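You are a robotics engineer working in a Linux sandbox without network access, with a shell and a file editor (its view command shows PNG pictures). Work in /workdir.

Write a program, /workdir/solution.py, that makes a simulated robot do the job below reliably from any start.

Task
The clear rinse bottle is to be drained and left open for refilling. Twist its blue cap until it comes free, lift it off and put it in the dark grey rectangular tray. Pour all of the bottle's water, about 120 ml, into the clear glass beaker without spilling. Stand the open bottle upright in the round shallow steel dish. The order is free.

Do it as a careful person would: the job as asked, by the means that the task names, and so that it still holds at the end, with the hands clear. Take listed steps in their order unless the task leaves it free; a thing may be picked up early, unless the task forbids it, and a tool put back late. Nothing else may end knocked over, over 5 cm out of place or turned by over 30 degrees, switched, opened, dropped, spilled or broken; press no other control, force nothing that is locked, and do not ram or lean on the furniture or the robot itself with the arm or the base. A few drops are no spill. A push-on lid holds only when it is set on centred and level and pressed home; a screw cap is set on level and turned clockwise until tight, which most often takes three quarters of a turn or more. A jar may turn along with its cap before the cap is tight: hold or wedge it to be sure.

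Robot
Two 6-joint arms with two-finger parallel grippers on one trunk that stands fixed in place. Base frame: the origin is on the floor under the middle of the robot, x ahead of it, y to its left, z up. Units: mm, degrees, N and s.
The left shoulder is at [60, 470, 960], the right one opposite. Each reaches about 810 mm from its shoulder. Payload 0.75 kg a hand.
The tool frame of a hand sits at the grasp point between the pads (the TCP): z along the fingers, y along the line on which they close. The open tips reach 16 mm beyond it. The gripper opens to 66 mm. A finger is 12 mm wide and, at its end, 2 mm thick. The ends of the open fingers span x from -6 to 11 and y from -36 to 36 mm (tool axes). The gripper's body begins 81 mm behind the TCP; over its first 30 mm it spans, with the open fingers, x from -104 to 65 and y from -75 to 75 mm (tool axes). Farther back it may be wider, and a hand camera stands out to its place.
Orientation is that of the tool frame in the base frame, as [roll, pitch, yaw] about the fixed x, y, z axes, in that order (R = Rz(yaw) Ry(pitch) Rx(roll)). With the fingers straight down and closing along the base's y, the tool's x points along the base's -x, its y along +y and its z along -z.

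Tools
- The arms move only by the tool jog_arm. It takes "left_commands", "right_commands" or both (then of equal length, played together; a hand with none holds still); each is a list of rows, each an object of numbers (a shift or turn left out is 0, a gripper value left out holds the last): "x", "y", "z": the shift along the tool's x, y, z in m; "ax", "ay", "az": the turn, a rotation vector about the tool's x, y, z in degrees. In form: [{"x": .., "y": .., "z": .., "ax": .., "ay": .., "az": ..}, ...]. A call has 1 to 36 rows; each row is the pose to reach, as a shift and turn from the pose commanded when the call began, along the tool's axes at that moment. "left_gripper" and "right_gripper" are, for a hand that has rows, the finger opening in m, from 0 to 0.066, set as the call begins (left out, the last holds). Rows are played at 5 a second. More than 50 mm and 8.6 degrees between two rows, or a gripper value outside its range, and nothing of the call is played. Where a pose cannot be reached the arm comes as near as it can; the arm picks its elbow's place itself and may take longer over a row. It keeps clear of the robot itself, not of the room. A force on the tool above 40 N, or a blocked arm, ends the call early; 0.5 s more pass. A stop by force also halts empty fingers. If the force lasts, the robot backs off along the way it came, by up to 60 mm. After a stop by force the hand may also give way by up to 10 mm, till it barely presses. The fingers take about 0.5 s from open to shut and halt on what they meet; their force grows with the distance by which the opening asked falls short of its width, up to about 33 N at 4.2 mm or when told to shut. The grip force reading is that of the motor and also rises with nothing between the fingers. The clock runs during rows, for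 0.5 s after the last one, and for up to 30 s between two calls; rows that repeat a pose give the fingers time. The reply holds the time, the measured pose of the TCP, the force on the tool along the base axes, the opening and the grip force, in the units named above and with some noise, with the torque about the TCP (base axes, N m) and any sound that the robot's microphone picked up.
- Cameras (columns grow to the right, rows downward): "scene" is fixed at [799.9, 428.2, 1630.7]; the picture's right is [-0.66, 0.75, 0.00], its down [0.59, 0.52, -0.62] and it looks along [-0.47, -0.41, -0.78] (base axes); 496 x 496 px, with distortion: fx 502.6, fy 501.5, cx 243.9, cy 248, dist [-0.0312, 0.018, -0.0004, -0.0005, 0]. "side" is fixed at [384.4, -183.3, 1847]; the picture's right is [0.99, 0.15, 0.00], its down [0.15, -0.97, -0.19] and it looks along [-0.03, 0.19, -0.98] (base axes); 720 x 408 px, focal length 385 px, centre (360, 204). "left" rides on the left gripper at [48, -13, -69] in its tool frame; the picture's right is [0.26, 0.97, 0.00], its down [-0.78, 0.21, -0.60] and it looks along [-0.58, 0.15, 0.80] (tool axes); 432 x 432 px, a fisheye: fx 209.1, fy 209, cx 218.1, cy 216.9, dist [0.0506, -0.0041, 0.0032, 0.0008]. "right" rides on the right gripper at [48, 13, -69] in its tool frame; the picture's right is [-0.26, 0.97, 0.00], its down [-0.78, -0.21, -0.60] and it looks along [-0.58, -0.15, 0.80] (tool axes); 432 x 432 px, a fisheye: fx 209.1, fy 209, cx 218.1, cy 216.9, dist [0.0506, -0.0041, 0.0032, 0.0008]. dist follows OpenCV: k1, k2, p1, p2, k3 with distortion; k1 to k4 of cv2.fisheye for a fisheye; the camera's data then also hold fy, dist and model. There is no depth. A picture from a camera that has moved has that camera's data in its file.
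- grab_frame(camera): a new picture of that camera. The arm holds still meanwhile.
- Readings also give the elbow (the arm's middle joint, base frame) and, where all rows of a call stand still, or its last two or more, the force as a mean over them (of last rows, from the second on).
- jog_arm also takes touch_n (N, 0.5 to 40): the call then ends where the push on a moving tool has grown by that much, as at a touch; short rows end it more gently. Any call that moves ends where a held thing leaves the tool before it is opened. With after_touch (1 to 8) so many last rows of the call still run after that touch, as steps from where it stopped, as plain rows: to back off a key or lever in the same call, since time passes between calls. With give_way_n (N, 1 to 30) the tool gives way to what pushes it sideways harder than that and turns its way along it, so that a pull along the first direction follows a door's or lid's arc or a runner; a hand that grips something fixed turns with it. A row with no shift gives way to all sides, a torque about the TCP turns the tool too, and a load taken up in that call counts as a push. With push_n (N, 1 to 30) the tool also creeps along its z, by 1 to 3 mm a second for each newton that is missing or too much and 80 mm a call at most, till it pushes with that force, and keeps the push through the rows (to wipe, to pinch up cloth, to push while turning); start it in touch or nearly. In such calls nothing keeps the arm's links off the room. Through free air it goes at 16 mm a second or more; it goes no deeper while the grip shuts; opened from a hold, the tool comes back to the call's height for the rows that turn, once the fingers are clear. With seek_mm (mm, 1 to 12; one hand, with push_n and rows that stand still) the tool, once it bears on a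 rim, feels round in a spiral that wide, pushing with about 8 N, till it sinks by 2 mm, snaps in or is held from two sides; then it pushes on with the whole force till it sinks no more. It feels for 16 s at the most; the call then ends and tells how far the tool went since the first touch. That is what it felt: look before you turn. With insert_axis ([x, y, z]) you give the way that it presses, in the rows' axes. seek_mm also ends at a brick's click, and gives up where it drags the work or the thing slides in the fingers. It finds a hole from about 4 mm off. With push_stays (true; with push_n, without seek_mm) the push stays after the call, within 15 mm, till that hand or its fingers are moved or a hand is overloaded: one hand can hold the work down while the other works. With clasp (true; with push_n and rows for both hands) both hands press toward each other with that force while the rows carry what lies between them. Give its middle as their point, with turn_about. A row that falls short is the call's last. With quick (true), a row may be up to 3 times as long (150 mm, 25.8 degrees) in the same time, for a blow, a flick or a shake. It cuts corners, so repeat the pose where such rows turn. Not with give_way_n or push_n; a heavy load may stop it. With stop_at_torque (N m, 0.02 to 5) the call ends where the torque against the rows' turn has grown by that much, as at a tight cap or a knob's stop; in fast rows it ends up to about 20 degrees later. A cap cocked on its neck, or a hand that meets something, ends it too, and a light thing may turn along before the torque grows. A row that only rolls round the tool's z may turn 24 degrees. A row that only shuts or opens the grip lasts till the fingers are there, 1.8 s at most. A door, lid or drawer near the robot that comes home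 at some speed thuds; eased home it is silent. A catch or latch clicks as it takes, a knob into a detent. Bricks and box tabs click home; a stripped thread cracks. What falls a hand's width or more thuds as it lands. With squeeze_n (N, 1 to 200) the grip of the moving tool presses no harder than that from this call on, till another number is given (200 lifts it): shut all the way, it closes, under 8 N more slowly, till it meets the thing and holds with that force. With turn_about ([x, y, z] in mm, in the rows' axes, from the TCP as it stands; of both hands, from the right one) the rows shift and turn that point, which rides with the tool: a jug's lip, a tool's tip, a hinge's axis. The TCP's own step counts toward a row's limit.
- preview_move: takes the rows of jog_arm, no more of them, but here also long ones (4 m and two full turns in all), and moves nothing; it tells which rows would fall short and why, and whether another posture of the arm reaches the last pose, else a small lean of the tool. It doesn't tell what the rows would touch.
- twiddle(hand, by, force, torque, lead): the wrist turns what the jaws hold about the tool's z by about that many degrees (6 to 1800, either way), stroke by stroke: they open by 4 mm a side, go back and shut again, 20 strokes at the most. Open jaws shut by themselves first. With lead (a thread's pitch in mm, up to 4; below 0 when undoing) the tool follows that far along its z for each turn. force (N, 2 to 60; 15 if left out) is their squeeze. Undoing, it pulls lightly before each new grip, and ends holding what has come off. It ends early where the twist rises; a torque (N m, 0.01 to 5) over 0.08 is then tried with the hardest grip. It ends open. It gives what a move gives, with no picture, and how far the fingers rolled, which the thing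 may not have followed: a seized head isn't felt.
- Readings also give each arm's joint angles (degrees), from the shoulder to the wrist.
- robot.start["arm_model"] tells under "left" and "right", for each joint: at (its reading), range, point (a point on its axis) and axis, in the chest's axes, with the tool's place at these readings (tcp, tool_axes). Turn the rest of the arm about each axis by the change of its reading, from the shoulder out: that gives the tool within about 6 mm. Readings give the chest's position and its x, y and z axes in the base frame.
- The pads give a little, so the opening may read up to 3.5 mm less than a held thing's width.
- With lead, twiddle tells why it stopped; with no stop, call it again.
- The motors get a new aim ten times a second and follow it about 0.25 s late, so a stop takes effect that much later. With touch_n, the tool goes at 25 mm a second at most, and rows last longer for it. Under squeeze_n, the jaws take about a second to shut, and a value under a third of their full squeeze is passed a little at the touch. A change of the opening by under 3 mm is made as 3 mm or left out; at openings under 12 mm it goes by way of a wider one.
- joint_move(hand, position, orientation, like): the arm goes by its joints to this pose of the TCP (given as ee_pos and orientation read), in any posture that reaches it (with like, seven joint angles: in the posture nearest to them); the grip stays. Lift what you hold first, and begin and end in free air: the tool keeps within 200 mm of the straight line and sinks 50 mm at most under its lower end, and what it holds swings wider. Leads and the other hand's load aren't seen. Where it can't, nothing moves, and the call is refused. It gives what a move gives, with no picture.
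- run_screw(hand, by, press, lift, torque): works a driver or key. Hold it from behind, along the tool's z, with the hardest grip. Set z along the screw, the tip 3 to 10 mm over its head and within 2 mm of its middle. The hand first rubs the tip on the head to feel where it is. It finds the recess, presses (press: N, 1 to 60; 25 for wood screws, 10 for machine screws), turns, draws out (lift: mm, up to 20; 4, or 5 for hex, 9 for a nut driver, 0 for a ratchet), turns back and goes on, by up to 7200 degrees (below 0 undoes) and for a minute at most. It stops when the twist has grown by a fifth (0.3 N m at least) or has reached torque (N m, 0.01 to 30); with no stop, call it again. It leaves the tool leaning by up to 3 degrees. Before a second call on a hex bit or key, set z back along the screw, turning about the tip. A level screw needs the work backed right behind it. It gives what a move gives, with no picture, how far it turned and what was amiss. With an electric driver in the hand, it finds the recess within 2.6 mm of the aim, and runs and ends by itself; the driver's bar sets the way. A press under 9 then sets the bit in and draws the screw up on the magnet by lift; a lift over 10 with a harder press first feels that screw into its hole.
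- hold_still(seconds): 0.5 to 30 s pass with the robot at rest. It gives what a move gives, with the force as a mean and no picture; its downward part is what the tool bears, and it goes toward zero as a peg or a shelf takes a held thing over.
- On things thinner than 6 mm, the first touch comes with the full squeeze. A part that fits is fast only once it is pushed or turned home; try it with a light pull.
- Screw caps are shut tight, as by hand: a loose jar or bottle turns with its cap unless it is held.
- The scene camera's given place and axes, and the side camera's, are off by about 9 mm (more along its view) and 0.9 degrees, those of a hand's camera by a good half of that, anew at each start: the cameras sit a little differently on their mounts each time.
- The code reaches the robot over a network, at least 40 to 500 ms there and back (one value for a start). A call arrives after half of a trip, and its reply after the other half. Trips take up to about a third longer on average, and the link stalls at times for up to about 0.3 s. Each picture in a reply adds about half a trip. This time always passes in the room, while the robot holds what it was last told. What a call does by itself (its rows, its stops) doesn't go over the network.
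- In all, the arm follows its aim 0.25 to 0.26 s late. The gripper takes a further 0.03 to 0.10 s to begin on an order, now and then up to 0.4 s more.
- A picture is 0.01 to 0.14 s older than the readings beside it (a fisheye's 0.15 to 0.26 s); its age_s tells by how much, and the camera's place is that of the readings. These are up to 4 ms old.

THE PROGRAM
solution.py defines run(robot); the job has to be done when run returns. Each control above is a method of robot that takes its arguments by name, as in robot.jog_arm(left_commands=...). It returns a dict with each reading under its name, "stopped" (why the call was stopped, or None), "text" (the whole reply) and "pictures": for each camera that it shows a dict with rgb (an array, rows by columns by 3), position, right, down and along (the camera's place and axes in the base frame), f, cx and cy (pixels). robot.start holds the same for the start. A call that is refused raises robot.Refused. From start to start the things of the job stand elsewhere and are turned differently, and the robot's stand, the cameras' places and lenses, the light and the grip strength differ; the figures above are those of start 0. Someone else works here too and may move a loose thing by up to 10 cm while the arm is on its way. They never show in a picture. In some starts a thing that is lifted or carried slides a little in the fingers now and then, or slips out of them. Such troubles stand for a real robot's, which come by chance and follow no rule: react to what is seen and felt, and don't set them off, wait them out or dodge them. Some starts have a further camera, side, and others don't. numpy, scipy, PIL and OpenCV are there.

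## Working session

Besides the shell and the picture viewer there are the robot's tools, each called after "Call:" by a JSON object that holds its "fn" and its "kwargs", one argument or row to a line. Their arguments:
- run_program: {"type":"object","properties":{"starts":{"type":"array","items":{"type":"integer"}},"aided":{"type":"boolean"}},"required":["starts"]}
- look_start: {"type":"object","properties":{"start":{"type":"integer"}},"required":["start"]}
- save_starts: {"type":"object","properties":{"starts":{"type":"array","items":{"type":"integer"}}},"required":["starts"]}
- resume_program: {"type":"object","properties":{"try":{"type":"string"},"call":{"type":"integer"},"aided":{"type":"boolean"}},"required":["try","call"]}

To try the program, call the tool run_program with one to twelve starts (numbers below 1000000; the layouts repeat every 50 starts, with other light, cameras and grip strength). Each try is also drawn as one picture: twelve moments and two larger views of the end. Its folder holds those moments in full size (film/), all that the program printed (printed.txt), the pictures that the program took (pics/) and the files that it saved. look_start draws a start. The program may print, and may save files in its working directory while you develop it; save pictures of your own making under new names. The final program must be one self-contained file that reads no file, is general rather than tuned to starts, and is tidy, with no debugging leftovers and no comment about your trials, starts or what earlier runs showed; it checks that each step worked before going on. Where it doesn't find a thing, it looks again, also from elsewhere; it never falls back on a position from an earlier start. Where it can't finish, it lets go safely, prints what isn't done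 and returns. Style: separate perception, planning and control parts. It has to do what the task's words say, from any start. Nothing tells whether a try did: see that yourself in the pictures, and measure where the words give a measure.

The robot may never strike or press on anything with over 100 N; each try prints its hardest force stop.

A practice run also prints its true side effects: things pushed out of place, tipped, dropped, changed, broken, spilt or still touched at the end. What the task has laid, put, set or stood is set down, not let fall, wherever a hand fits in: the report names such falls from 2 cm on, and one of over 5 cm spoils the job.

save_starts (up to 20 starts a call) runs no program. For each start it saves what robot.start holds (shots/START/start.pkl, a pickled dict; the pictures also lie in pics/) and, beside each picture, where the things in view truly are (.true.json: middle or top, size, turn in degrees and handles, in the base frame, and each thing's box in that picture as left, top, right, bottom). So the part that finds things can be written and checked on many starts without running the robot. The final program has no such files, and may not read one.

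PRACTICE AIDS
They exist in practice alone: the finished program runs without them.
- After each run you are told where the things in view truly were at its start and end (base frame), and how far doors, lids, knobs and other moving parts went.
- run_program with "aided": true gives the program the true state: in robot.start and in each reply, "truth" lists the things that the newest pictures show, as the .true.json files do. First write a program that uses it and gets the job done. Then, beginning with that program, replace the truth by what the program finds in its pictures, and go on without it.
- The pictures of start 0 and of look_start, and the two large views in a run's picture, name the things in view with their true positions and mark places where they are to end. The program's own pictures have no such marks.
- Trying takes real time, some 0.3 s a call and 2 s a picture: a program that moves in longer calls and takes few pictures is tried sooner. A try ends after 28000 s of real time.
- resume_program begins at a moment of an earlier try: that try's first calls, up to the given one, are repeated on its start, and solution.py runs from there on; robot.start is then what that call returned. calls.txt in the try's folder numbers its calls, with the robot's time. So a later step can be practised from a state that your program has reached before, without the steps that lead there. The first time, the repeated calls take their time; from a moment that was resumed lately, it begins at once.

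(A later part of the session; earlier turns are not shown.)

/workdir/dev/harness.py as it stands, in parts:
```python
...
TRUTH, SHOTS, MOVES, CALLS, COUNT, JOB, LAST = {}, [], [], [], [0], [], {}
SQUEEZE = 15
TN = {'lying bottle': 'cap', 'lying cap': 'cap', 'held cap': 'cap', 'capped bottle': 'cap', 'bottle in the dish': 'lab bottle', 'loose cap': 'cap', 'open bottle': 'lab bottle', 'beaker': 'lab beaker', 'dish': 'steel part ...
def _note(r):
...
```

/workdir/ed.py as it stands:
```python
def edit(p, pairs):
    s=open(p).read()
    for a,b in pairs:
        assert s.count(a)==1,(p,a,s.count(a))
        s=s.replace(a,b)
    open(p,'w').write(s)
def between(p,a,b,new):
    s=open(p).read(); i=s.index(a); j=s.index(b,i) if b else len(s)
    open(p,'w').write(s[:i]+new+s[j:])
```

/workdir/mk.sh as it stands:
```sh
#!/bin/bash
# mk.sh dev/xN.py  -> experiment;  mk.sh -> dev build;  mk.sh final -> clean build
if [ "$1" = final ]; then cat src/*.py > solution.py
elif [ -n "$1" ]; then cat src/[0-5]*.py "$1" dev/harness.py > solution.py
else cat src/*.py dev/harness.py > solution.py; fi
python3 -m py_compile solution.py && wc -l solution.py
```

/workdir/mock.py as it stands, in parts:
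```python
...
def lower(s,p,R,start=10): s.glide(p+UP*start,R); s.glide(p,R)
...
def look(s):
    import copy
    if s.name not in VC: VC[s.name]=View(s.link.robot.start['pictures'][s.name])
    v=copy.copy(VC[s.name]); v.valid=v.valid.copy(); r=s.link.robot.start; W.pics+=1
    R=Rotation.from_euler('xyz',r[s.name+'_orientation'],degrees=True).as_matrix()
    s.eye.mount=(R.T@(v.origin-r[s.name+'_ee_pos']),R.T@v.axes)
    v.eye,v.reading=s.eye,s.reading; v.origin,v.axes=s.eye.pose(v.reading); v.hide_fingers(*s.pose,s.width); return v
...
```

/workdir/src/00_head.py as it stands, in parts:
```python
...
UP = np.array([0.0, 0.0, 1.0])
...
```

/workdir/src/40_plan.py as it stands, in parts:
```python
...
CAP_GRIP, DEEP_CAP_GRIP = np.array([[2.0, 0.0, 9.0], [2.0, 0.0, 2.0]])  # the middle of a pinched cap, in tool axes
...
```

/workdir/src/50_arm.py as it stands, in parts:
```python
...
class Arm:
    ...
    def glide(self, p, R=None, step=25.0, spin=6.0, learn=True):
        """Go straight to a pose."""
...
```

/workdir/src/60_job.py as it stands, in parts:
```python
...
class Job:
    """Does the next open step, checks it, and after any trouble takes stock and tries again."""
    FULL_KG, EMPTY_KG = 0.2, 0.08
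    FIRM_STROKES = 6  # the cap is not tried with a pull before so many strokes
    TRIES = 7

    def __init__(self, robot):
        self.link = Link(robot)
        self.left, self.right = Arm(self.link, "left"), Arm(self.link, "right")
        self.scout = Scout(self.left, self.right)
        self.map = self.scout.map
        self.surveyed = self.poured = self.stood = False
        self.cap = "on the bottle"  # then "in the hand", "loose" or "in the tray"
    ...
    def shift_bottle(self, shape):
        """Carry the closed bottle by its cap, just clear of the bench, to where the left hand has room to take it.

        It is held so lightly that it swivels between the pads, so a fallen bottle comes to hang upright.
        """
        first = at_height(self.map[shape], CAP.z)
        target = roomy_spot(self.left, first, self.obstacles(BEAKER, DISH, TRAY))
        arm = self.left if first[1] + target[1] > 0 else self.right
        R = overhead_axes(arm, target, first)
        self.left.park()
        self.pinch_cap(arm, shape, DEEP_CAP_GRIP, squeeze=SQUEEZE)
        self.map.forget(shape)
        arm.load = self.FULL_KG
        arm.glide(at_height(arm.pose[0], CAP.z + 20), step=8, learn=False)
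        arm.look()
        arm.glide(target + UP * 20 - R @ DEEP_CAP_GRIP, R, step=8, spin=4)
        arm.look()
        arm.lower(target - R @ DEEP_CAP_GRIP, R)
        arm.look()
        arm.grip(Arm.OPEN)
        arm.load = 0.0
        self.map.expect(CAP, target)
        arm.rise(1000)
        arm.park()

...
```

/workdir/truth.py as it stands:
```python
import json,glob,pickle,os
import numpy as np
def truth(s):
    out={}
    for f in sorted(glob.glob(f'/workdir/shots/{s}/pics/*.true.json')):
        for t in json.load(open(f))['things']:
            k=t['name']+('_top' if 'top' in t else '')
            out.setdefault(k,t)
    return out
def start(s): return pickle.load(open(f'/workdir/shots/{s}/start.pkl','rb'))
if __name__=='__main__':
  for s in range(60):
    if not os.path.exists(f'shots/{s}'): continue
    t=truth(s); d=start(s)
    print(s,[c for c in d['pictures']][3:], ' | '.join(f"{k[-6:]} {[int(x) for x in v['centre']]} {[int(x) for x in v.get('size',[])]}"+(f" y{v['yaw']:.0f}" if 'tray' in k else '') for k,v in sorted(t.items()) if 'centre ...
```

```bash
cd /workdir && python3 - <<'E'
from ed import *
edit('src/60_job.py',[('squeeze=SQUEEZE','squeeze=self.LIGHT_SQUEEZE'),
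('''    FULL_KG, EMPTY_KG = 0.2, 0.08
''','''    FULL_KG, EMPTY_KG = 0.2, 0.08
    LIGHT_SQUEEZE = 15  # newtons
'''),
('''learn=False)
        arm.look()
        arm.glide(target + UP * 20 - R @ DEEP_CAP_GRIP, R, step=8, spin=4)
        arm.look()
        arm.lower(target - R @ DEEP_CAP_GRIP, R)
        arm.look()
''','''learn=False)
        arm.glide(target + UP * 20 - R @ DEEP_CAP_GRIP, R, step=8, spin=4)
        arm.lower(target - R @ DEEP_CAP_GRIP, R)
''')])
edit('dev/harness.py',[('SQUEEZE = 15\n','')])
E
./mk.sh && cat mock.py | head -120
```

```text
1788 solution.py
"""Kinematic dry run: reach, visibility and logic on all layouts.  mock.py [-v] [-m thing] starts"""
import sys,glob,pickle,builtins,traceback
from truth import truth,start as start_of
for f in sorted(glob.glob('src/*.py')): exec(compile(open(f).read(),f,'exec'))
np.set_printoptions(precision=0,suppress=True,linewidth=200)
args=sys.argv[1:]; V='-v' in args; args=[a for a in args if a!='-v']; MOVE=None
if '-m' in args: i=args.index('-m'); MOVE=args[i+1]; del args[i:i+2]
import os; FIRST_TEST=6; TRACE=os.environ.get('TRACE')
def log(*a):
    if V: builtins.print(*a)
OUT=[]
def print(*a): OUT.append(' '.join(map(str,a)))
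class W: pass
class Robot:
    class Refused(Exception): pass
    def __init__(s,n): s.start=start_of(n)
    def hold_still(s,**k): return {}
    def grab_frame(s,camera): return {'pictures':{camera:s.start['pictures'][camera]}}
def setq(arm,q):
    arm.link.readings[arm.name+'_joint angles']=list(q-arm.eye.errors[:7]); p,R=arm.pose
    for n,(a,loc,ax) in list(W.held.items()):
        if a is arm: W.pos[n]=p+R@loc; W.axis[n]=R@ax
    if W.capped: W.pos['cap']=W.pos['mouth']-6.5*W.axis['mouth']
    pts=p+HAND_CORNERS@R.T
    if 'mouth' in W.held and W.held['mouth'][0] is arm and W.job.hold: pts=np.vstack([pts,p+W.job.hold.surface()@R.T])
    b=W.pos['beaker']
    if W.step not in ('move_beaker',): note('beaker',np.hypot(np.maximum(np.hypot(*(pts-b)[:,:2].T)-35,0),np.maximum(pts[:,2]-b[2],0)).min())
    hp=p+HAND_CORNERS@R.T
    note('table',hp[:,2].min()-780); note('plat',np.maximum(pts[:,0]-200,pts[:,2]-833).min())
    other=W.job.left if arm is W.job.right else W.job.right; p2,R2=other.pose
    if W.step!='unscrew':
        o=np.vstack([p2+HAND_CORNERS@R2.T]+([p2+W.job.hold.surface()@R2.T] if other is W.job.left and W.job.hold else []))
        if W.step!='stow_cap' or arm.pose[0][1]<-230: note('hands',np.linalg.norm(pts[:,None]-o[None],axis=2).min())
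    if 'mouth' not in W.held and W.step not in('take_bottle','stand_bottle'):
        m=W.pos['mouth']; note('bottle',np.hypot(np.maximum(np.hypot(*(hp-m)[:,:2].T)-35,0),np.maximum(hp[:,2]-m[2]-6,0)).min())
    if not W.poured and not W.capped and 'mouth' in W.held and angle_between(W.axis['mouth'],UP)>62 and gap(W.pos['mouth'],b)>30: note('SPILL',0)
    own,held=arm.model.torques(arm.joints); note('weak',100*(11.45-own[1]-0.77*arm.load*held[1]))
    if angle_between(W.axis['mouth'],UP)>120: W.poured=True
def note(k,v):
    if v<W.clear.get(k,(1e9,))[0]: W.clear[k]=(round(float(v)),W.step,W.line)
def follow(s,postures,step=25,spin=6,learn=True):
    W.line=s.name[0]+':'+'>'.join(f.name for f in traceback.extract_stack() if f.filename.startswith('src/') )[8:]+str([f.lineno for f in traceback.extract_stack() if '60_' in f.filename][-1]); q0=s.joints; path=s.thread(postures,20,6); W.calls+=1
    for a,b in zip([q0]+list(path),path):
        if b[1]-a[1]<-0.15 and b[3]-a[3]>0.15: note('retract',a[3]-s.model.crank)
        setq(s,b)
        if V and W.step==TRACE: builtins.print('   ',s.name,b,s.pose[0],round(angle_between(W.axis['mouth'],UP)))
    s.aim=s.reading
Arm.trace=follow
def aim_at(s,q): follow(s,[q])
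Arm.aim_at=aim_at
def lower(s,p,R,start=10): s.glide(p+UP*start,R); s.glide(p,R)
Arm.lower=lower
def grip(s,w,squeeze=200):
    p,R=s.pose; got=w
    if w>0:
        for n in [n for n,h in W.held.items() if h[0] is s]: del W.held[n]
    else:
        for n,c,width,r in (('mouth',W.pos['mouth']-54*W.axis['mouth'],62,30),('cap',W.pos['cap'],45,18),('beaker',W.pos['beaker'],2,42)):
            if np.linalg.norm(c-p)<r:
                got=width
                if n=='cap' and W.capped:
                    W.strokes+=1
                    if W.strokes<7: break
                    W.capped=False
                W.held[n]=(s,(W.pos[n]-p)@R,W.axis[n]@R); break
    s.link.readings[s.name+'_width']=got; return got
Arm.grip=grip
VC={}
def look(s):
    import copy
    if s.name not in VC: VC[s.name]=View(s.link.robot.start['pictures'][s.name])
    v=copy.copy(VC[s.name]); v.valid=v.valid.copy(); r=s.link.robot.start; W.pics+=1
    R=Rotation.from_euler('xyz',r[s.name+'_orientation'],degrees=True).as_matrix()
    s.eye.mount=(R.T@(v.origin-r[s.name+'_ee_pos']),R.T@v.axes)
    v.eye,v.reading=s.eye,s.reading; v.origin,v.axes=s.eye.pose(v.reading); v.hide_fingers(*s.pose,s.width); return v
Arm.look=look
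KEY={Cap:'cap',Beaker:'beaker',Mouth:'mouth',Dish:'dish',Tray:'tray'}
class Sighting:
    def __init__(s,shape,view,place,axes,reaches=None,lean=None):
        n=KEY[type(shape)]; s.shape,s.view,s.place=shape,view,W.pos[n].copy(); s.axes=turn(UP,W.yaw) if n=='tray' else swing_onto(UP,W.axis[n])
        pts=np.vstack([c for c,_,_ in shape.edges(view,(view.origin-s.place)@s.axes)])
        s.shown=view.sees(s.place+pts@s.axes.T).mean(); s.local=(s.place-view.origin)@view.axes; s.spread=np.eye(3); s.quality=0.95 if np.linalg.norm(place-s.place)<25 and s.shown>0.3 else 0.2
def find_mouth(view,place,axis): return Sighting(MOUTH,view,place,None)
def search(shape,view,low,high,count=3):
    if isinstance(shape,LyingCap): return []
    n=KEY[type(shape)]; c=W.pos[n]
    if n=='mouth' and W.capped: return []
    return [Sighting(shape,view,c,None)] if np.all(c[:2]>low) and np.all(c[:2]<high) and abs(c[2]-shape.z)<20 else []
def adj(s):
    s.spread=np.eye(26+3*len(s.places))*0.01
    if s.records: r=s.records[-1]; s.places[r[2]]=s.linearise(r[:2]+(None,)+r[3:])[0]
Map.adjust=adj
def stream_shows(*a): return False
def cap_shows(view,place): return np.linalg.norm(place-W.pos['cap'])<20
for _n in ("survey","take_bottle","unscrew","stow_cap","pour","stand_bottle","recover","move_beaker","return_beaker","fetch_cap","give_up","find_dish"):
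    def wrap_(name):
        f=getattr(Job,name)
        def g(s,*a,**k):
            old=W.step; W.step=name; W.job=s; W.steps.append(name); log('STEP',name)
            trig={'take_bottle':'mouth','stow_cap':'tray','pour':'beaker','stand_bottle':'dish'}.get(name)
            if MOVE and trig==MOVE and not W.moved:
                W.moved=True
                for _ in range(100):
                    c=W.pos[MOVE]+level(rng.uniform(0,360))*rng.uniform(60,100); rad={'mouth':40,'tray':100,'beaker':40,'dish':80}
                    if c[0]>min(W.pos[MOVE][0],300) and all(gap(c,W.pos[o])>rad[o]+rad[MOVE]+10 for o in rad if o!=MOVE and o not in W.held): W.pos[MOVE]=c; break
                if W.capped: W.pos['cap']=W.pos['mouth']-6.5*UP
            try: return f(s,*a,**k)
            finally:
                if name=='move_beaker': W.step=old
        g.__name__=name; setattr(Job,name,g)
    wrap_(_n)
LIM={'weak':0,'beaker':9,'table':8,'plat':12,'hands':35,'bottle':25,'retract':44,'SPILL':1}
for n in map(int,args or range(50)):
    T={**truth(n+50 if n<10 else n),**truth(n)}; rng=np.random.default_rng(n)
    def c(name,alt,z,d):
        t=T.get(name) or T.get(alt); return at_height((t.get('centre') or t['top']) if t else d,z)
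    W.pos=dict(mouth=c('lab bottle','',916,None),cap=c('lab bottle','',909.5,None),beaker=c('lab beaker','',875,None),dish=c('steel parts dish','nut dish_top',822,(400,300)),tray=c('cap tray','cap tray_top',804,(390,-330)))
    W.yaw=T.get('cap tray',{'yaw':0})['yaw']; W.axis={k:UP for k in W.pos}; W.held={}; W.capped=True; W.poured=W.moved=False; W.strokes=W.calls=W.pics=0; W.clear={}; W.step=''; W.steps=[]; OUT.clear(); VC.clear()
    b0=W.pos['beaker'].copy()
    try: run(Robot(n))
```

```bash
cd /workdir && (time OMP_NUM_THREADS=1 timeout 550 python3 mock.py $(seq 0 49)) 2>&1 | cut -c1-170 | tail -60
```

```text
real	2m16.336s
user	2m15.367s
sys	0m0.831s
```

```bash
cd /workdir && tail -12 mock.py | cut -c1-260
```

```text
    T={**truth(n+50 if n<10 else n),**truth(n)}; rng=np.random.default_rng(n)
    def c(name,alt,z,d):
        t=T.get(name) or T.get(alt); return at_height((t.get('centre') or t['top']) if t else d,z)
    W.pos=dict(mouth=c('lab bottle','',916,None),cap=c('lab bottle','',909.5,None),beaker=c('lab beaker','',875,None),dish=c('steel parts dish','nut dish_top',822,(400,300)),tray=c('cap tray','cap tray_top',804,(390,-330)))
    W.yaw=T.get('cap tray',{'yaw':0})['yaw']; W.axis={k:UP for k in W.pos}; W.held={}; W.capped=True; W.poured=W.moved=False; W.strokes=W.calls=W.pics=0; W.clear={}; W.step=''; W.steps=[]; OUT.clear(); VC.clear()
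    b0=W.pos['beaker'].copy()
    try: run(Robot(n))
    except Exception: OUT.append(traceback.format_exc()[-110:]); log(traceback.format_exc())
    tight={k:v for k,v in W.clear.items() if v[0]<LIM[k]}
    ok=gap(W.pos['cap'],W.pos['tray'])<20 and gap(W.pos['mouth'],W.pos['dish'])<20 and W.poured and gap(W.pos['beaker'],b0)<45+100*(MOVE=='beaker')
    notes=[o[:110] for o in OUT if not o.startswith('Done')]
    if not ok or tight or notes or V: builtins.print(n,'ok' if ok else 'FAIL',W.calls,W.pics,tight,notes[:3],len(notes),W.pos[MOVE] if MOVE else '')
```

Call:
{"fn": "run_program", "kwargs": {
  "starts": [80,81,82,83,84,85,86,87,88,89,90,91],
  "aided": true
}}

```text
start 80: the program ran to its end; ended at 319 s after 124 calls; force stops 0; side effects: none; picture: runs/030_start80/film.png
truly, at the start (base frame, mm): lab bottle middle [375.0, 143.0, 848.0], turned 135.0 degrees; cap middle [375.0, 143.0, 909.0], turned 135.0 degrees; cap tray top [399.0, -370.0, 784.0], turned -48.0 degrees; lab beaker middle [431.0, -59.0, 827.0], turned 151.0 degrees; nut dish top [378.0, 296.0, 794.0], turned 5.0 degrees; steel parts dish middle [378.0, 296.0, 801.0], turned 5.0 degrees; felt wiping block middle [590.0, 240.0, 789.0], turned -80.0 degrees; suspension bush middle [600.0, 360.0, 800.0], turned -90.0 degrees
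truly, at the end (base frame, mm): lab bottle middle [388.0, 289.0, 862.0], turned 162.0 degrees; cap middle [400.0, -367.0, 797.0], turned 99.0 degrees; cap tray top [399.0, -370.0, 784.0], turned -48.0 degrees; lab beaker middle [431.0, -59.0, 827.0], turned 151.0 degrees; nut dish top [378.0, 296.0, 794.0], turned 6.0 degrees; steel parts dish middle [378.0, 296.0, 801.0], turned 6.0 degrees; cap tray middle [399.0, -370.0, 792.0], turned -48.0 degrees; felt wiping block middle [590.0, 240.0, 789.0], turned -80.0 degrees; suspension bush middle [600.0, 360.0, 800.0], turned -90.0 degrees; suspension bush middle [600.0, 425.0, 800.0], turned -90.0 degrees; nut driver middle [580.0, -250.0, 795.0], turned -82.0 degrees; suspension bush middle [600.0, 490.0, 800.0], turned -90.0 degrees; left bench drawer middle [429.0, 350.0, 673.0], slid to 0.0 (shut 0.0, open 340.0); scan button middle [610.0, -545.0, 819.0], slid to -0.0 (shut 0.0, open 3.0); barcode scanner middle [610.0, -519.0, 798.0], turned -90.0 degrees; right bench drawer middle [429.0, -250.0, 673.0], slid to 0.0 (shut 0.0, open 340.0)
truly, parts that move: scan button slides from 0 (shut) to 3 (open) mm: -0 at the start, -0 to -0 on the way, -0 at the end; right bench drawer slides from 0 (shut) to 340 (open) mm: 0 at the start, 0 to 0 on the way, 0 at the end; left bench drawer slides from 0 (shut) to 340 (open) mm: 0 at the start, 0 to 0 on the way, 0 at the end; parts scale tare button slides from 0 (shut) to 2 (open) mm: -0 at the start, -0 to -0 on the way, -0 at the end
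Done: the cap is in the tray, the water in the beaker and the open bottle in the dish.

start 81: the program ran to its end; ended at 293 s after 130 calls; force stops 0; side effects: none; picture: runs/030_start81/film.png
truly, at the start (base frame, mm): lab bottle middle [378.0, 135.0, 848.0], turned 120.0 degrees; cap middle [378.0, 135.0, 909.0], turned 120.0 degrees; cap tray top [408.0, -326.0, 784.0], turned 83.0 degrees; lab beaker middle [425.0, -9.0, 827.0], turned -59.0 degrees; nut dish top [442.0, 276.0, 794.0], turned 4.0 degrees; steel parts dish middle [442.0, 276.0, 801.0], turned 4.0 degrees; cap tray middle [408.0, -326.0, 792.0], turned 83.0 degrees
truly, at the end (base frame, mm): lab bottle middle [443.0, 276.0, 862.0], turned 140.0 degrees; cap middle [407.0, -327.0, 797.0], turned 100.0 degrees; cap tray top [408.0, -326.0, 784.0], turned 83.0 degrees; lab beaker middle [425.0, -9.0, 827.0], turned -59.0 degrees; nut dish top [442.0, 276.0, 794.0], turned 4.0 degrees; steel parts dish middle [442.0, 276.0, 801.0], turned 4.0 degrees; cap tray middle [408.0, -326.0, 792.0], turned 83.0 degrees; felt wiping block middle [640.0, 290.0, 789.0], turned -80.0 degrees; suspension bush middle [650.0, 410.0, 800.0], turned -90.0 degrees; suspension bush middle [650.0, 475.0, 800.0], turned -90.0 degrees; nut driver middle [630.0, -200.0, 795.0], turned -82.0 degrees; left bench drawer middle [479.0, 400.0, 673.0], slid to 0.0 (shut 0.0, open 340.0); scan button middle [660.0, -495.0, 819.0], slid to -0.0 (shut 0.0, open 3.0); suspension bush middle [650.0, 540.0, 800.0], turned -90.0 degrees; barcode scanner middle [660.0, -470.0, 798.0], turned -90.0 degrees; index card middle [660.0, 20.0, 781.0], turned -87.0 degrees
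truly, parts that move: scan button slides from 0 (shut) to 3 (open) mm: -0 at the start, -0 to -0 on the way, -0 at the end; right bench drawer slides from 0 (shut) to 340 (open) mm: 0 at the start, 0 to 0 on the way, 0 at the end; left bench drawer slides from 0 (shut) to 340 (open) mm: 0 at the start, 0 to 0 on the way, 0 at the end; parts scale tare button slides from 0 (shut) to 2 (open) mm: -0 at the start, -0 to -0 on the way, -0 at the end
Done: the cap is in the tray, the water in the beaker and the open bottle in the dish.

start 82: the program ran to its end; ended at 291 s after 121 calls; force stops 0; side effects: none; picture: runs/030_start82/film.png
truly, at the start (base frame, mm): lab bottle middle [465.0, 56.0, 848.0], turned 101.0 degrees; cap middle [465.0, 56.0, 909.0], turned 101.0 degrees; cap tray top [390.0, -432.0, 784.0], turned -29.0 degrees; lab beaker middle [340.0, -22.0, 827.0], turned -101.0 degrees; nut dish top [385.0, 286.0, 794.0], turned 176.0 degrees; steel parts dish middle [385.0, 286.0, 801.0], turned 176.0 degrees; felt wiping block middle [590.0, 240.0, 789.0], turned -80.0 degrees; suspension bush middle [600.0, 360.0, 800.0], turned -90.0 degrees; nut driver middle [580.0, -250.0, 795.0], turned -82.0 degrees
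truly, at the end (base frame, mm): lab bottle middle [386.0, 279.0, 862.0], turned 96.0 degrees; cap middle [391.0, -429.0, 797.0], turned 63.0 degrees; cap tray top [390.0, -432.0, 784.0], turned -29.0 degrees; lab beaker middle [340.0, -22.0, 827.0], turned -101.0 degrees; nut dish top [385.0, 286.0, 794.0], turned 176.0 degrees; steel parts dish middle [385.0, 286.0, 801.0], turned 176.0 degrees; cap tray middle [390.0, -432.0, 792.0], turned -29.0 degrees; felt wiping block middle [590.0, 240.0, 789.0], turned -80.0 degrees; suspension bush middle [600.0, 360.0, 800.0], turned -90.0 degrees; suspension bush middle [600.0, 425.0, 800.0], turned -90.0 degrees; nut driver middle [580.0, -250.0, 795.0], turned -82.0 degrees; left bench drawer middle [429.0, 350.0, 673.0], slid to 0.0 (shut 0.0, open 340.0); suspension bush middle [600.0, 490.0, 800.0], turned -90.0 degrees; scan button middle [610.0, -545.0, 819.0], slid to -0.0 (shut 0.0, open 3.0); barcode scanner middle [610.0, -519.0, 798.0], turned -90.0 degrees; right bench drawer middle [429.0, -250.0, 673.0], slid to 0.0 (shut 0.0, open 340.0)
truly, parts that move: scan button slides from 0 (shut) to 3 (open) mm: -0 at the start, -0 to -0 on the way, -0 at the end; right bench drawer slides from 0 (shut) to 340 (open) mm: 0 at the start, 0 to 0 on the way, 0 at the end; left bench drawer slides from 0 (shut) to 340 (open) mm: 0 at the start, 0 to 0 on the way, 0 at the end; parts scale tare button slides from 0 (shut) to 2 (open) mm: -0 at the start, -0 to -0 on the way, -0 at the end
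Done: the cap is in the tray, the water in the beaker and the open bottle in the dish.

start 83: the program ran to its end; ended at 303 s after 128 calls; force stops 0; side effects: none; picture: runs/030_start83/film.png
truly, at the start (base frame, mm): lab bottle middle [305.0, 11.0, 848.0], turned -117.0 degrees; cap middle [305.0, 11.0, 909.0], turned -117.0 degrees; cap tray top [336.0, -280.0, 784.0], turned 102.0 degrees; lab beaker middle [427.0, 27.0, 827.0], turned -64.0 degrees; nut dish top [287.0, 216.0, 794.0], turned 84.0 degrees; steel parts dish middle [287.0, 216.0, 801.0], turned 84.0 degrees; cap tray middle [336.0, -280.0, 792.0], turned 102.0 degrees; nut driver middle [530.0, -250.0, 795.0], turned -82.0 degrees; index card middle [560.0, -30.0, 781.0], turned -87.0 degrees; right bench drawer middle [379.0, -250.0, 673.0], slid to 0.0 (shut 0.0, open 340.0)
truly, at the end (base frame, mm): lab bottle middle [289.0, 211.0, 862.0], turned -134.0 degrees; cap middle [338.0, -279.0, 797.0], turned -102.0 degrees; cap tray top [336.0, -280.0, 784.0], turned 102.0 degrees; lab beaker middle [427.0, 27.0, 827.0], turned -64.0 degrees; nut dish top [287.0, 216.0, 794.0], turned 84.0 degrees; steel parts dish middle [287.0, 216.0, 801.0], turned 84.0 degrees; cap tray middle [336.0, -280.0, 792.0], turned 102.0 degrees; nut driver middle [530.0, -250.0, 795.0], turned -82.0 degrees; felt wiping block middle [540.0, 240.0, 789.0], turned -80.0 degrees; scan button middle [560.0, -545.0, 819.0], slid to -0.0 (shut 0.0, open 3.0); suspension bush middle [550.0, 360.0, 800.0], turned -90.0 degrees; barcode scanner middle [560.0, -520.0, 798.0], turned -90.0 degrees; torch middle [660.0, -250.0, 802.0], turned -96.0 degrees; left bench drawer middle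 [379.0, 350.0, 673.0], slid to 0.0 (shut 0.0, open 340.0); suspension bush middle [550.0, 425.0, 800.0], turned -90.0 degrees
truly, parts that move: right bench drawer slides from 0 (shut) to 340 (open) mm: 0 at the start, 0 to 0 on the way, 0 at the end; scan button slides from 0 (shut) to 3 (open) mm: -0 at the start, -0 to -0 on the way, -0 at the end; parts scale tare button slides from 0 (shut) to 2 (open) mm: -0 at the start, -0 to -0 on the way, -0 at the end; left bench drawer slides from 0 (shut) to 340 (open) mm: 0 at the start, 0 to 0 on the way, 0 at the end
Done: the cap is in the tray, the water in the beaker and the open bottle in the dish.

start 84: the program ran to its end; ended at 290 s after 127 calls; force stops 0; side effects: none; picture: runs/030_start84/film.png
truly, at the start (base frame, mm): lab bottle middle [437.0, 14.0, 848.0], turned 79.0 degrees; cap middle [437.0, 14.0, 909.0], turned 79.0 degrees; cap tray top [392.0, -343.0, 784.0], turned -77.0 degrees; lab beaker middle [308.0, -59.0, 827.0], turned 166.0 degrees; nut dish top [295.0, 157.0, 794.0], turned -169.0 degrees; steel parts dish middle [295.0, 157.0, 801.0], turned -169.0 degrees; cap tray middle [392.0, -343.0, 792.0], turned -77.0 degrees; nut driver middle [530.0, -250.0, 795.0], turned -82.0 degrees; felt wiping block middle [540.0, 240.0, 789.0], turned -80.0 degrees; index card middle [560.0, -30.0, 781.0], turned -87.0 degrees
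truly, at the end (base frame, mm): lab bottle middle [303.0, 157.0, 862.0], turned 77.0 degrees; cap middle [396.0, -345.0, 797.0], turned 62.0 degrees; cap tray top [392.0, -343.0, 784.0], turned -77.0 degrees; lab beaker middle [308.0, -59.0, 827.0], turned 166.0 degrees; nut dish top [295.0, 157.0, 794.0], turned -169.0 degrees; steel parts dish middle [295.0, 157.0, 801.0], turned -169.0 degrees; cap tray middle [392.0, -343.0, 792.0], turned -77.0 degrees; nut driver middle [530.0, -250.0, 795.0], turned -82.0 degrees; felt wiping block middle [540.0, 240.0, 789.0], turned -80.0 degrees; scan button middle [560.0, -545.0, 819.0], slid to -0.0 (shut 0.0, open 3.0); barcode scanner middle [560.0, -519.0, 798.0], turned -90.0 degrees; torch middle [660.0, -250.0, 802.0], turned -96.0 degrees; suspension bush middle [550.0, 360.0, 800.0], turned -90.0 degrees; index card middle [560.0, -30.0, 781.0], turned -87.0 degrees; left bench drawer middle [379.0, 350.0, 673.0], slid to 0.0 (shut 0.0, open 340.0); suspension bush middle [550.0, 425.0, 800.0], turned -90.0 degrees
truly, parts that move: scan button slides from 0 (shut) to 3 (open) mm: -0 at the start, -0 to -0 on the way, -0 at the end; right bench drawer slides from 0 (shut) to 340 (open) mm: 0 at the start, 0 to 0 on the way, 0 at the end; left bench drawer slides from 0 (shut) to 340 (open) mm: 0 at the start, 0 to 0 on the way, 0 at the end; parts scale tare button slides from 0 (shut) to 2 (open) mm: -0 at the start, -0 to -0 on the way, -0 at the end
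Done: the cap is in the tray, the water in the beaker and the open bottle in the dish.

start 85: the program ran to its end; ended at 351 s after 135 calls; force stops 0; side effects: none; picture: runs/030_start85/film.png
truly, at the start (base frame, mm): lab bottle middle [431.0, 74.0, 848.0], turned 39.0 degrees; cap middle [431.0, 74.0, 909.0], turned 39.0 degrees; cap tray top [381.0, -245.0, 784.0], turned -87.0 degrees; lab beaker middle [406.0, -45.0, 827.0], turned 45.0 degrees; nut dish top [484.0, 309.0, 794.0], turned -73.0 degrees; cap tray middle [381.0, -245.0, 792.0], turned -87.0 degrees; steel parts dish middle [484.0, 309.0, 801.0], turned -73.0 degrees
truly, at the end (base frame, mm): lab bottle middle [489.0, 306.0, 862.0], turned 64.0 degrees; cap middle [385.0, -243.0, 797.0], turned 28.0 degrees; cap tray top [381.0, -245.0, 784.0], turned -87.0 degrees; lab beaker middle [466.0, -64.0, 827.0], turned 44.0 degrees; nut dish top [484.0, 309.0, 794.0], turned -73.0 degrees; steel parts dish middle [484.0, 309.0, 801.0], turned -73.0 degrees; cap tray middle [381.0, -245.0, 792.0], turned -87.0 degrees; suspension bush middle [650.0, 360.0, 800.0], turned -90.0 degrees; felt wiping block middle [640.0, 240.0, 789.0], turned -80.0 degrees; suspension bush middle [650.0, 425.0, 800.0], turned -90.0 degrees; suspension bush middle [650.0, 490.0, 800.0], turned -90.0 degrees; left bench drawer middle [479.0, 350.0, 673.0], slid to 0.0 (shut 0.0, open 340.0); nut driver middle [630.0, -250.0, 795.0], turned -82.0 degrees; parts scale tare button middle [794.0, 355.0, 799.0], slid to -0.0 (shut 0.0, open 2.0); scan button middle [660.0, -545.0, 819.0], slid to -0.0 (shut 0.0, open 3.0); right bench drawer middle [479.0, -250.0, 673.0], slid to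 0.0 (shut 0.0, open 340.0)
truly, parts that move: right bench drawer slides from 0 (shut) to 340 (open) mm: 0 at the start, 0 to 0 on the way, 0 at the end; left bench drawer slides from 0 (shut) to 340 (open) mm: 0 at the start, 0 to 0 on the way, 0 at the end; scan button slides from 0 (shut) to 3 (open) mm: -0 at the start, -0 to -0 on the way, -0 at the end; parts scale tare button slides from 0 (shut) to 2 (open) mm: -0 at the start, -0 to -0 on the way, -0 at the end
pour: the beaker is not where it was
Done: the cap is in the tray, the water in the beaker and the open bottle in the dish.

start 86: the program ran to its end; ended at 291 s after 133 calls; force stops 0; side effects: none; picture: runs/030_start86/film.png
truly, at the start (base frame, mm): lab bottle middle [370.0, 123.0, 848.0], turned -103.0 degrees; cap middle [370.0, 123.0, 909.0], turned -103.0 degrees; cap tray top [513.0, -279.0, 784.0], turned -91.0 degrees; lab beaker middle [421.0, -1.0, 827.0], turned 90.0 degrees; nut dish top [453.0, 459.0, 794.0], turned -52.0 degrees; steel parts dish middle [453.0, 459.0, 801.0], turned -52.0 degrees; felt wiping block middle [640.0, 290.0, 789.0], turned -80.0 degrees; cap tray middle [513.0, -279.0, 792.0], turned -91.0 degrees
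truly, at the end (base frame, mm): lab bottle middle [456.0, 465.0, 862.0], turned -52.0 degrees; cap middle [511.0, -282.0, 797.0], turned -114.0 degrees; cap tray top [513.0, -279.0, 784.0], turned -91.0 degrees; lab beaker middle [421.0, -1.0, 827.0], turned 90.0 degrees; nut dish top [453.0, 459.0, 794.0], turned -52.0 degrees; steel parts dish middle [453.0, 459.0, 801.0], turned -52.0 degrees; suspension bush middle [650.0, 475.0, 800.0], turned -90.0 degrees; suspension bush middle [650.0, 410.0, 800.0], turned -90.0 degrees; suspension bush middle [650.0, 540.0, 800.0], turned -90.0 degrees; cap tray middle [513.0, -279.0, 792.0], turned -91.0 degrees; felt wiping block middle [640.0, 290.0, 789.0], turned -80.0 degrees; left bench drawer middle [479.0, 400.0, 673.0], slid to 0.0 (shut 0.0, open 340.0); nut driver middle [630.0, -200.0, 795.0], turned -82.0 degrees; scan button middle [660.0, -495.0, 819.0], slid to -0.0 (shut 0.0, open 3.0); press lever middle [822.0, 655.0, 1139.0], turned to -0.0 degrees (shut 0.0, open 110.0); barcode scanner middle [660.0, -469.0, 798.0], turned -90.0 degrees
truly, parts that move: scan button slides from 0 (shut) to 3 (open) mm: -0 at the start, -0 to -0 on the way, -0 at the end; right bench drawer slides from 0 (shut) to 340 (open) mm: 0 at the start, 0 to 0 on the way, 0 at the end; left bench drawer slides from 0 (shut) to 340 (open) mm: 0 at the start, 0 to 0 on the way, 0 at the end; parts scale tare button slides from 0 (shut) to 2 (open) mm: -0 at the start, -0 to -0 on the way, -0 at the end; press ram slides from 0 (shut) to 58 (open) mm: -0 at the start, -0 to -0 on the way, -0 at the end; press lever turns from 0 (shut) to 110 (open) degrees: -0 at the start, -0 to -0 on the way, -0 at the end
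Done: the cap is in the tray, the water in the beaker and the open bottle in the dish.

start 87: the program ran to its end; ended at 300 s after 121 calls; force stops 0; side effects: none; picture: runs/030_start87/film.png
truly, at the start (base frame, mm): lab bottle middle [521.0, 43.0, 848.0], turned -153.0 degrees; cap middle [521.0, 43.0, 909.0], turned -153.0 degrees; cap tray top [387.0, -353.0, 784.0], turned 32.0 degrees; lab beaker middle [404.0, -44.0, 827.0], turned -53.0 degrees; nut dish top [383.0, 258.0, 794.0], turned 44.0 degrees; steel parts dish middle [383.0, 258.0, 801.0], turned 44.0 degrees; cap tray middle [387.0, -353.0, 792.0], turned 32.0 degrees
truly, at the end (base frame, mm): lab bottle middle [389.0, 252.0, 862.0], turned -144.0 degrees; cap middle [387.0, -350.0, 797.0], turned 179.0 degrees; cap tray top [387.0, -353.0, 784.0], turned 32.0 degrees; lab beaker middle [404.0, -44.0, 827.0], turned -53.0 degrees; nut dish top [383.0, 258.0, 794.0], turned 44.0 degrees; steel parts dish middle [383.0, 258.0, 801.0], turned 44.0 degrees; cap tray middle [387.0, -353.0, 792.0], turned 32.0 degrees; felt wiping block middle [590.0, 240.0, 789.0], turned -80.0 degrees; suspension bush middle [600.0, 360.0, 800.0], turned -90.0 degrees; nut driver middle [580.0, -250.0, 795.0], turned -82.0 degrees; suspension bush middle [600.0, 425.0, 800.0], turned -90.0 degrees; left bench drawer middle [429.0, 350.0, 673.0], slid to 0.0 (shut 0.0, open 340.0); scan button middle [610.0, -545.0, 819.0], slid to -0.0 (shut 0.0, open 3.0); suspension bush middle [600.0, 490.0, 800.0], turned -90.0 degrees; barcode scanner middle [610.0, -520.0, 798.0], turned -90.0 degrees; torch middle [710.0, -250.0, 802.0], turned -96.0 degrees
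truly, parts that move: scan button slides from 0 (shut) to 3 (open) mm: -0 at the start, -0 to -0 on the way, -0 at the end; right bench drawer slides from 0 (shut) to 340 (open) mm: 0 at the start, 0 to 0 on the way, 0 at the end; left bench drawer slides from 0 (shut) to 340 (open) mm: 0 at the start, 0 to 0 on the way, 0 at the end; parts scale tare button slides from 0 (shut) to 2 (open) mm: -0 at the start, -0 to -0 on the way, -0 at the end
Done: the cap is in the tray, the water in the beaker and the open bottle in the dish.

start 88: the program ran to its end; ended at 341 s after 160 calls; force stops 0; side effects: none; picture: runs/030_start88/film.png
truly, at the start (base frame, mm): lab bottle middle [406.0, 82.0, 848.0], turned -129.0 degrees; cap middle [406.0, 82.0, 909.0], turned -129.0 degrees; cap tray top [443.0, -441.0, 784.0], turned -91.0 degrees; lab beaker middle [543.0, -83.0, 827.0], turned -87.0 degrees; nut dish top [487.0, 304.0, 794.0], turned 100.0 degrees; steel parts dish middle [487.0, 304.0, 801.0], turned 100.0 degrees
truly, at the end (base frame, mm): lab bottle middle [489.0, 315.0, 862.0], turned -100.0 degrees; cap middle [437.0, -443.0, 797.0], turned -153.0 degrees; cap tray top [443.0, -441.0, 784.0], turned -91.0 degrees; lab beaker middle [515.0, -53.0, 827.0], turned -82.0 degrees; nut dish top [487.0, 304.0, 794.0], turned 100.0 degrees; steel parts dish middle [487.0, 304.0, 801.0], turned 100.0 degrees; suspension bush middle [650.0, 310.0, 800.0], turned -90.0 degrees; suspension bush middle [650.0, 375.0, 800.0], turned -90.0 degrees; cap tray middle [443.0, -441.0, 792.0], turned -91.0 degrees; suspension bush middle [650.0, 440.0, 800.0], turned -90.0 degrees; felt wiping block middle [640.0, 190.0, 789.0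], turned -80.0 degrees; nut driver middle [630.0, -300.0, 795.0], turned -82.0 degrees; left bench drawer middle [479.0, 300.0, 673.0], slid to 0.0 (shut 0.0, open 340.0); parts scale tare button middle [794.0, 305.0, 799.0], slid to -0.0 (shut 0.0, open 2.0); press lever middle [822.0, 555.0, 1139.0], turned to -0.0 degrees (shut 0.0, open 110.0); right bench drawer middle [479.0, -300.0, 673.0], slid to 0.0 (shut 0.0, open 340.0)
truly, parts that move: right bench drawer slides from 0 (shut) to 340 (open) mm: 0 at the start, 0 to 0 on the way, 0 at the end; left bench drawer slides from 0 (shut) to 340 (open) mm: 0 at the start, 0 to 0 on the way, 0 at the end; parts scale tare button slides from 0 (shut) to 2 (open) mm: -0 at the start, -0 to -0 on the way, -0 at the end; press lever turns from 0 (shut) to 110 (open) degrees: -0 at the start, -0 to -0 on the way, -0 at the end; scan button slides from 0 (shut) to 3 (open) mm: -0 at the start, -0 to -0 on the way, -0 at the end
Done: the cap is in the tray, the water in the beaker and the open bottle in the dish.

start 89: the program ran to its end; ended at 381 s after 152 calls; force stops 0; side effects: none; picture: runs/030_start89/film.png
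truly, at the start (base frame, mm): lab bottle middle [505.0, 34.0, 848.0], turned -48.0 degrees; cap middle [505.0, 34.0, 909.0], turned -48.0 degrees; cap tray top [431.0, -384.0, 784.0], turned 106.0 degrees; lab beaker middle [454.0, -102.0, 827.0], turned -86.0 degrees; nut dish top [430.0, 386.0, 794.0], turned 169.0 degrees; steel parts dish middle [430.0, 386.0, 801.0], turned 169.0 degrees; felt wiping block middle [590.0, 240.0, 789.0], turned -80.0 degrees; suspension bush middle [600.0, 360.0, 800.0], turned -90.0 degrees
truly, at the end (base frame, mm): lab bottle middle [437.0, 381.0, 862.0], turned -37.0 degrees; cap middle [433.0, -383.0, 797.0], turned -80.0 degrees; cap tray top [431.0, -384.0, 784.0], turned 106.0 degrees; lab beaker middle [444.0, -88.0, 827.0], turned -82.0 degrees; nut dish top [430.0, 386.0, 794.0], turned 169.0 degrees; steel parts dish middle [430.0, 386.0, 801.0], turned 169.0 degrees; suspension bush middle [600.0, 360.0, 800.0], turned -90.0 degrees; suspension bush middle [600.0, 425.0, 800.0], turned -90.0 degrees; cap tray middle [431.0, -384.0, 792.0], turned 106.0 degrees; suspension bush middle [600.0, 490.0, 800.0], turned -90.0 degrees; felt wiping block middle [590.0, 240.0, 789.0], turned -80.0 degrees; nut driver middle [580.0, -250.0, 795.0], turned -82.0 degrees; left bench drawer middle [429.0, 350.0, 673.0], slid to 0.0 (shut 0.0, open 340.0); scan button middle [610.0, -545.0, 819.0], slid to -0.0 (shut 0.0, open 3.0); parts scale tare button middle [744.0, 355.0, 799.0], slid to -0.0 (shut 0.0, open 2.0); press lever middle [772.0, 605.0, 1139.0], turned to -0.0 degrees (shut 0.0, open 110.0)
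truly, parts that move: scan button slides from 0 (shut) to 3 (open) mm: -0 at the start, -0 to -0 on the way, -0 at the end; right bench drawer slides from 0 (shut) to 340 (open) mm: 0 at the start, 0 to 0 on the way, 0 at the end; left bench drawer slides from 0 (shut) to 340 (open) mm: 0 at the start, 0 to 0 on the way, 0 at the end; parts scale tare button slides from 0 (shut) to 2 (open) mm: -0 at the start, -0 to -0 on the way, -0 at the end; press ram slides from 0 (shut) to 58 (open) mm: -0 at the start, -0 to -0 on the way, -0 at the end; press lever turns from 0 (shut) to 110 (open) degrees: -0 at the start, -0 to -0 on the way, -0 at the end
Done: the cap is in the tray, the water in the beaker and the open bottle in the dish.

start 90: the program ran to its end; ended at 395 s after 231 calls; force stops 15, the hardest at 40 N; side effects: water jug is still touched; water jug/cap is still touched; picture: runs/030_start90/film.png
truly, at the start (base frame, mm): lab bottle middle [386.0, 160.0, 848.0], turned 37.0 degrees; cap middle [386.0, 160.0, 909.0], turned 37.0 degrees; cap tray top [366.0, -339.0, 784.0], turned -85.0 degrees; lab beaker middle [343.0, -27.0, 827.0], turned -178.0 degrees; nut dish top [389.0, 388.0, 794.0], turned -120.0 degrees; steel parts dish middle [389.0, 388.0, 801.0], turned -120.0 degrees; felt wiping block middle [540.0, 290.0, 789.0], turned -80.0 degrees; nut driver middle [530.0, -200.0, 795.0], turned -82.0 degrees; cap tray middle [366.0, -339.0, 792.0], turned -85.0 degrees; index card middle [560.0, 20.0, 781.0], turned -87.0 degrees; right bench drawer middle [379.0, -200.0, 673.0], slid to 0.0 (shut 0.0, open 340.0); suspension bush middle [550.0, 410.0, 800.0], turned -90.0 degrees
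truly, at the end (base frame, mm): lab bottle middle [374.0, -128.0, 974.0], turned 19.0 degrees; cap middle [375.0, -136.0, 1038.0], turned 16.0 degrees; cap tray top [366.0, -339.0, 784.0], turned -85.0 degrees; lab beaker middle [343.0, -27.0, 827.0], turned -178.0 degrees; nut dish top [389.0, 388.0, 794.0], turned -120.0 degrees; nut driver middle [530.0, -200.0, 795.0], turned -82.0 degrees; cap tray middle [366.0, -339.0, 792.0], turned -85.0 degrees; index card middle [560.0, 20.0, 781.0], turned -87.0 degrees; torch middle [660.0, -200.0, 802.0], turned -96.0 degrees; scan button middle [560.0, -495.0, 819.0], slid to -0.0 (shut 0.0, open 3.0); barcode scanner middle [560.0, -470.0, 798.0], turned -90.0 degrees; rubber stamp middle [730.0, -40.0, 819.0], turned -90.0 degrees
truly, parts that move: right bench drawer slides from 0 (shut) to 340 (open) mm: 0 at the start, 0 to 0 on the way, 0 at the end; scan button slides from 0 (shut) to 3 (open) mm: -0 at the start, -0 to -0 on the way, -0 at the end; parts scale tare button slides from 0 (shut) to 2 (open) mm: -0 at the start, -0 to -0 on the way, -0 at the end; left bench drawer slides from 0 (shut) to 340 (open) mm: 0 at the start, 0 to 0 on the way, 0 at the end
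unscrew: joint_move was refused: it found no way there; nothing moved
unscrew: the cap is not between the fingers
recover: the left wrist would have to flip on its way
recover: the left arm was stopped in row 4 (left hand): the force on the tool passed its l
recover: the left arm was stopped in row 4 (left hand): the force on the tool passed its l
unscrew: the left arm was stopped in row 3 (left hand): the force on the tool passed its l
recover: the left arm was stopped in row 5 (left hand): the force on the tool passed its l
recover: the left arm was stopped in row 3 (left hand): the force on the tool passed its l
recover: the left arm was stopped in row 3 (left hand): the force on the tool passed its l
unscrew: joint_move was refused: it found no way there; nothing moved
recover: the left wrist would have to flip on its way
recover: the left arm was stopped in row 4 (left hand): the force on the tool passed its l
recover: the left arm was stopped in row 4 (left hand): the force on the tool passed its l
unscrew: joint_move was refused: it found no way there; nothing moved
recover: the left arm was stopped in row 5 (left hand): the force on the tool passed its l
recover: the left wrist would have to flip on its way
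recover: the left arm was stopped in row 5 (left hand): the force on the tool passed its l
unscrew: joint_move was refused: it found no way there; nothing moved
recover: the left wrist would have to flip on its way
recover: the left arm was stopped in row 5 (left hand): the force on the tool passed its l
recover: the left arm was stopped in row 3 (left hand): the force on the tool passed its l
unscrew: joint_move was refused: it found no way there; nothing moved
recover: the left wrist would have to flip on its way
recover: the left arm was stopped in row 3 (left hand): the force on the tool passed its l
recover: the left arm was stopped in row 4 (left hand): the force on the tool passed its l
put_bottle_aside: the left wrist would have to flip on its way
put_bottle_aside: the left wrist would have to flip on its way
put_bottle_aside: the left wrist would have to flip on its way
Not done: put the cap in the tray; pour the water into the beaker; stand the open bottle i

start 91: the program ran to its end; ended at 315 s after 124 calls; force stops 0; side effects: none; picture: runs/030_start91/film.png
truly, at the start (base frame, mm): lab bottle middle [434.0, 116.0, 848.0], turned 16.0 degrees; cap middle [434.0, 116.0, 909.0], turned 16.0 degrees; cap tray top [379.0, -328.0, 784.0], turned 61.0 degrees; lab beaker middle [493.0, -51.0, 827.0], turned -130.0 degrees; nut dish top [380.0, 399.0, 794.0], turned -170.0 degrees; cap tray middle [379.0, -328.0, 792.0], turned 61.0 degrees; steel parts dish middle [380.0, 399.0, 801.0], turned -170.0 degrees; nut driver middle [580.0, -250.0, 795.0], turned -82.0 degrees
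truly, at the end (base frame, mm): lab bottle middle [385.0, 398.0, 862.0], turned 81.0 degrees; cap middle [381.0, -327.0, 797.0], turned -6.0 degrees; cap tray top [379.0, -328.0, 784.0], turned 61.0 degrees; lab beaker middle [493.0, -51.0, 827.0], turned -130.0 degrees; nut dish top [380.0, 399.0, 794.0], turned -170.0 degrees; steel parts dish middle [380.0, 399.0, 801.0], turned -170.0 degrees; cap tray middle [379.0, -328.0, 792.0], turned 61.0 degrees; suspension bush middle [600.0, 425.0, 800.0], turned -90.0 degrees; suspension bush middle [600.0, 360.0, 800.0], turned -90.0 degrees; suspension bush middle [600.0, 490.0, 800.0], turned -90.0 degrees; nut driver middle [580.0, -250.0, 795.0], turned -82.0 degrees; felt wiping block middle [590.0, 240.0, 789.0], turned -80.0 degrees; left bench drawer middle [429.0, 350.0, 673.0], slid to 0.0 (shut 0.0, open 340.0); barcode scanner middle [610.0, -520.0, 798.0], turned -90.0 degrees; torch middle [710.0, -250.0, 802.0], turned -96.0 degrees; right bench drawer middle [429.0, -250.0, 673.0], slid to 0.0 (shut 0.0, open 340.0)
truly, parts that move: right bench drawer slides from 0 (shut) to 340 (open) mm: 0 at the start, 0 to 0 on the way, 0 at the end; left bench drawer slides from 0 (shut) to 340 (open) mm: 0 at the start, 0 to 0 on the way, 0 at the end; parts scale tare button slides from 0 (shut) to 2 (open) mm: -0 at the start, -0 to -0 on the way, -0 at the end; scan button slides from 0 (shut) to 3 (open) mm: -0 at the start, -0 to -0 on the way, -0 at the end; press lever turns from 0 (shut) to 110 (open) degrees: -0 at the start, -0 to -0 on the way, -0 at the end
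Done: the cap is in the tray, the water in the beaker and the open bottle in the dish.
```

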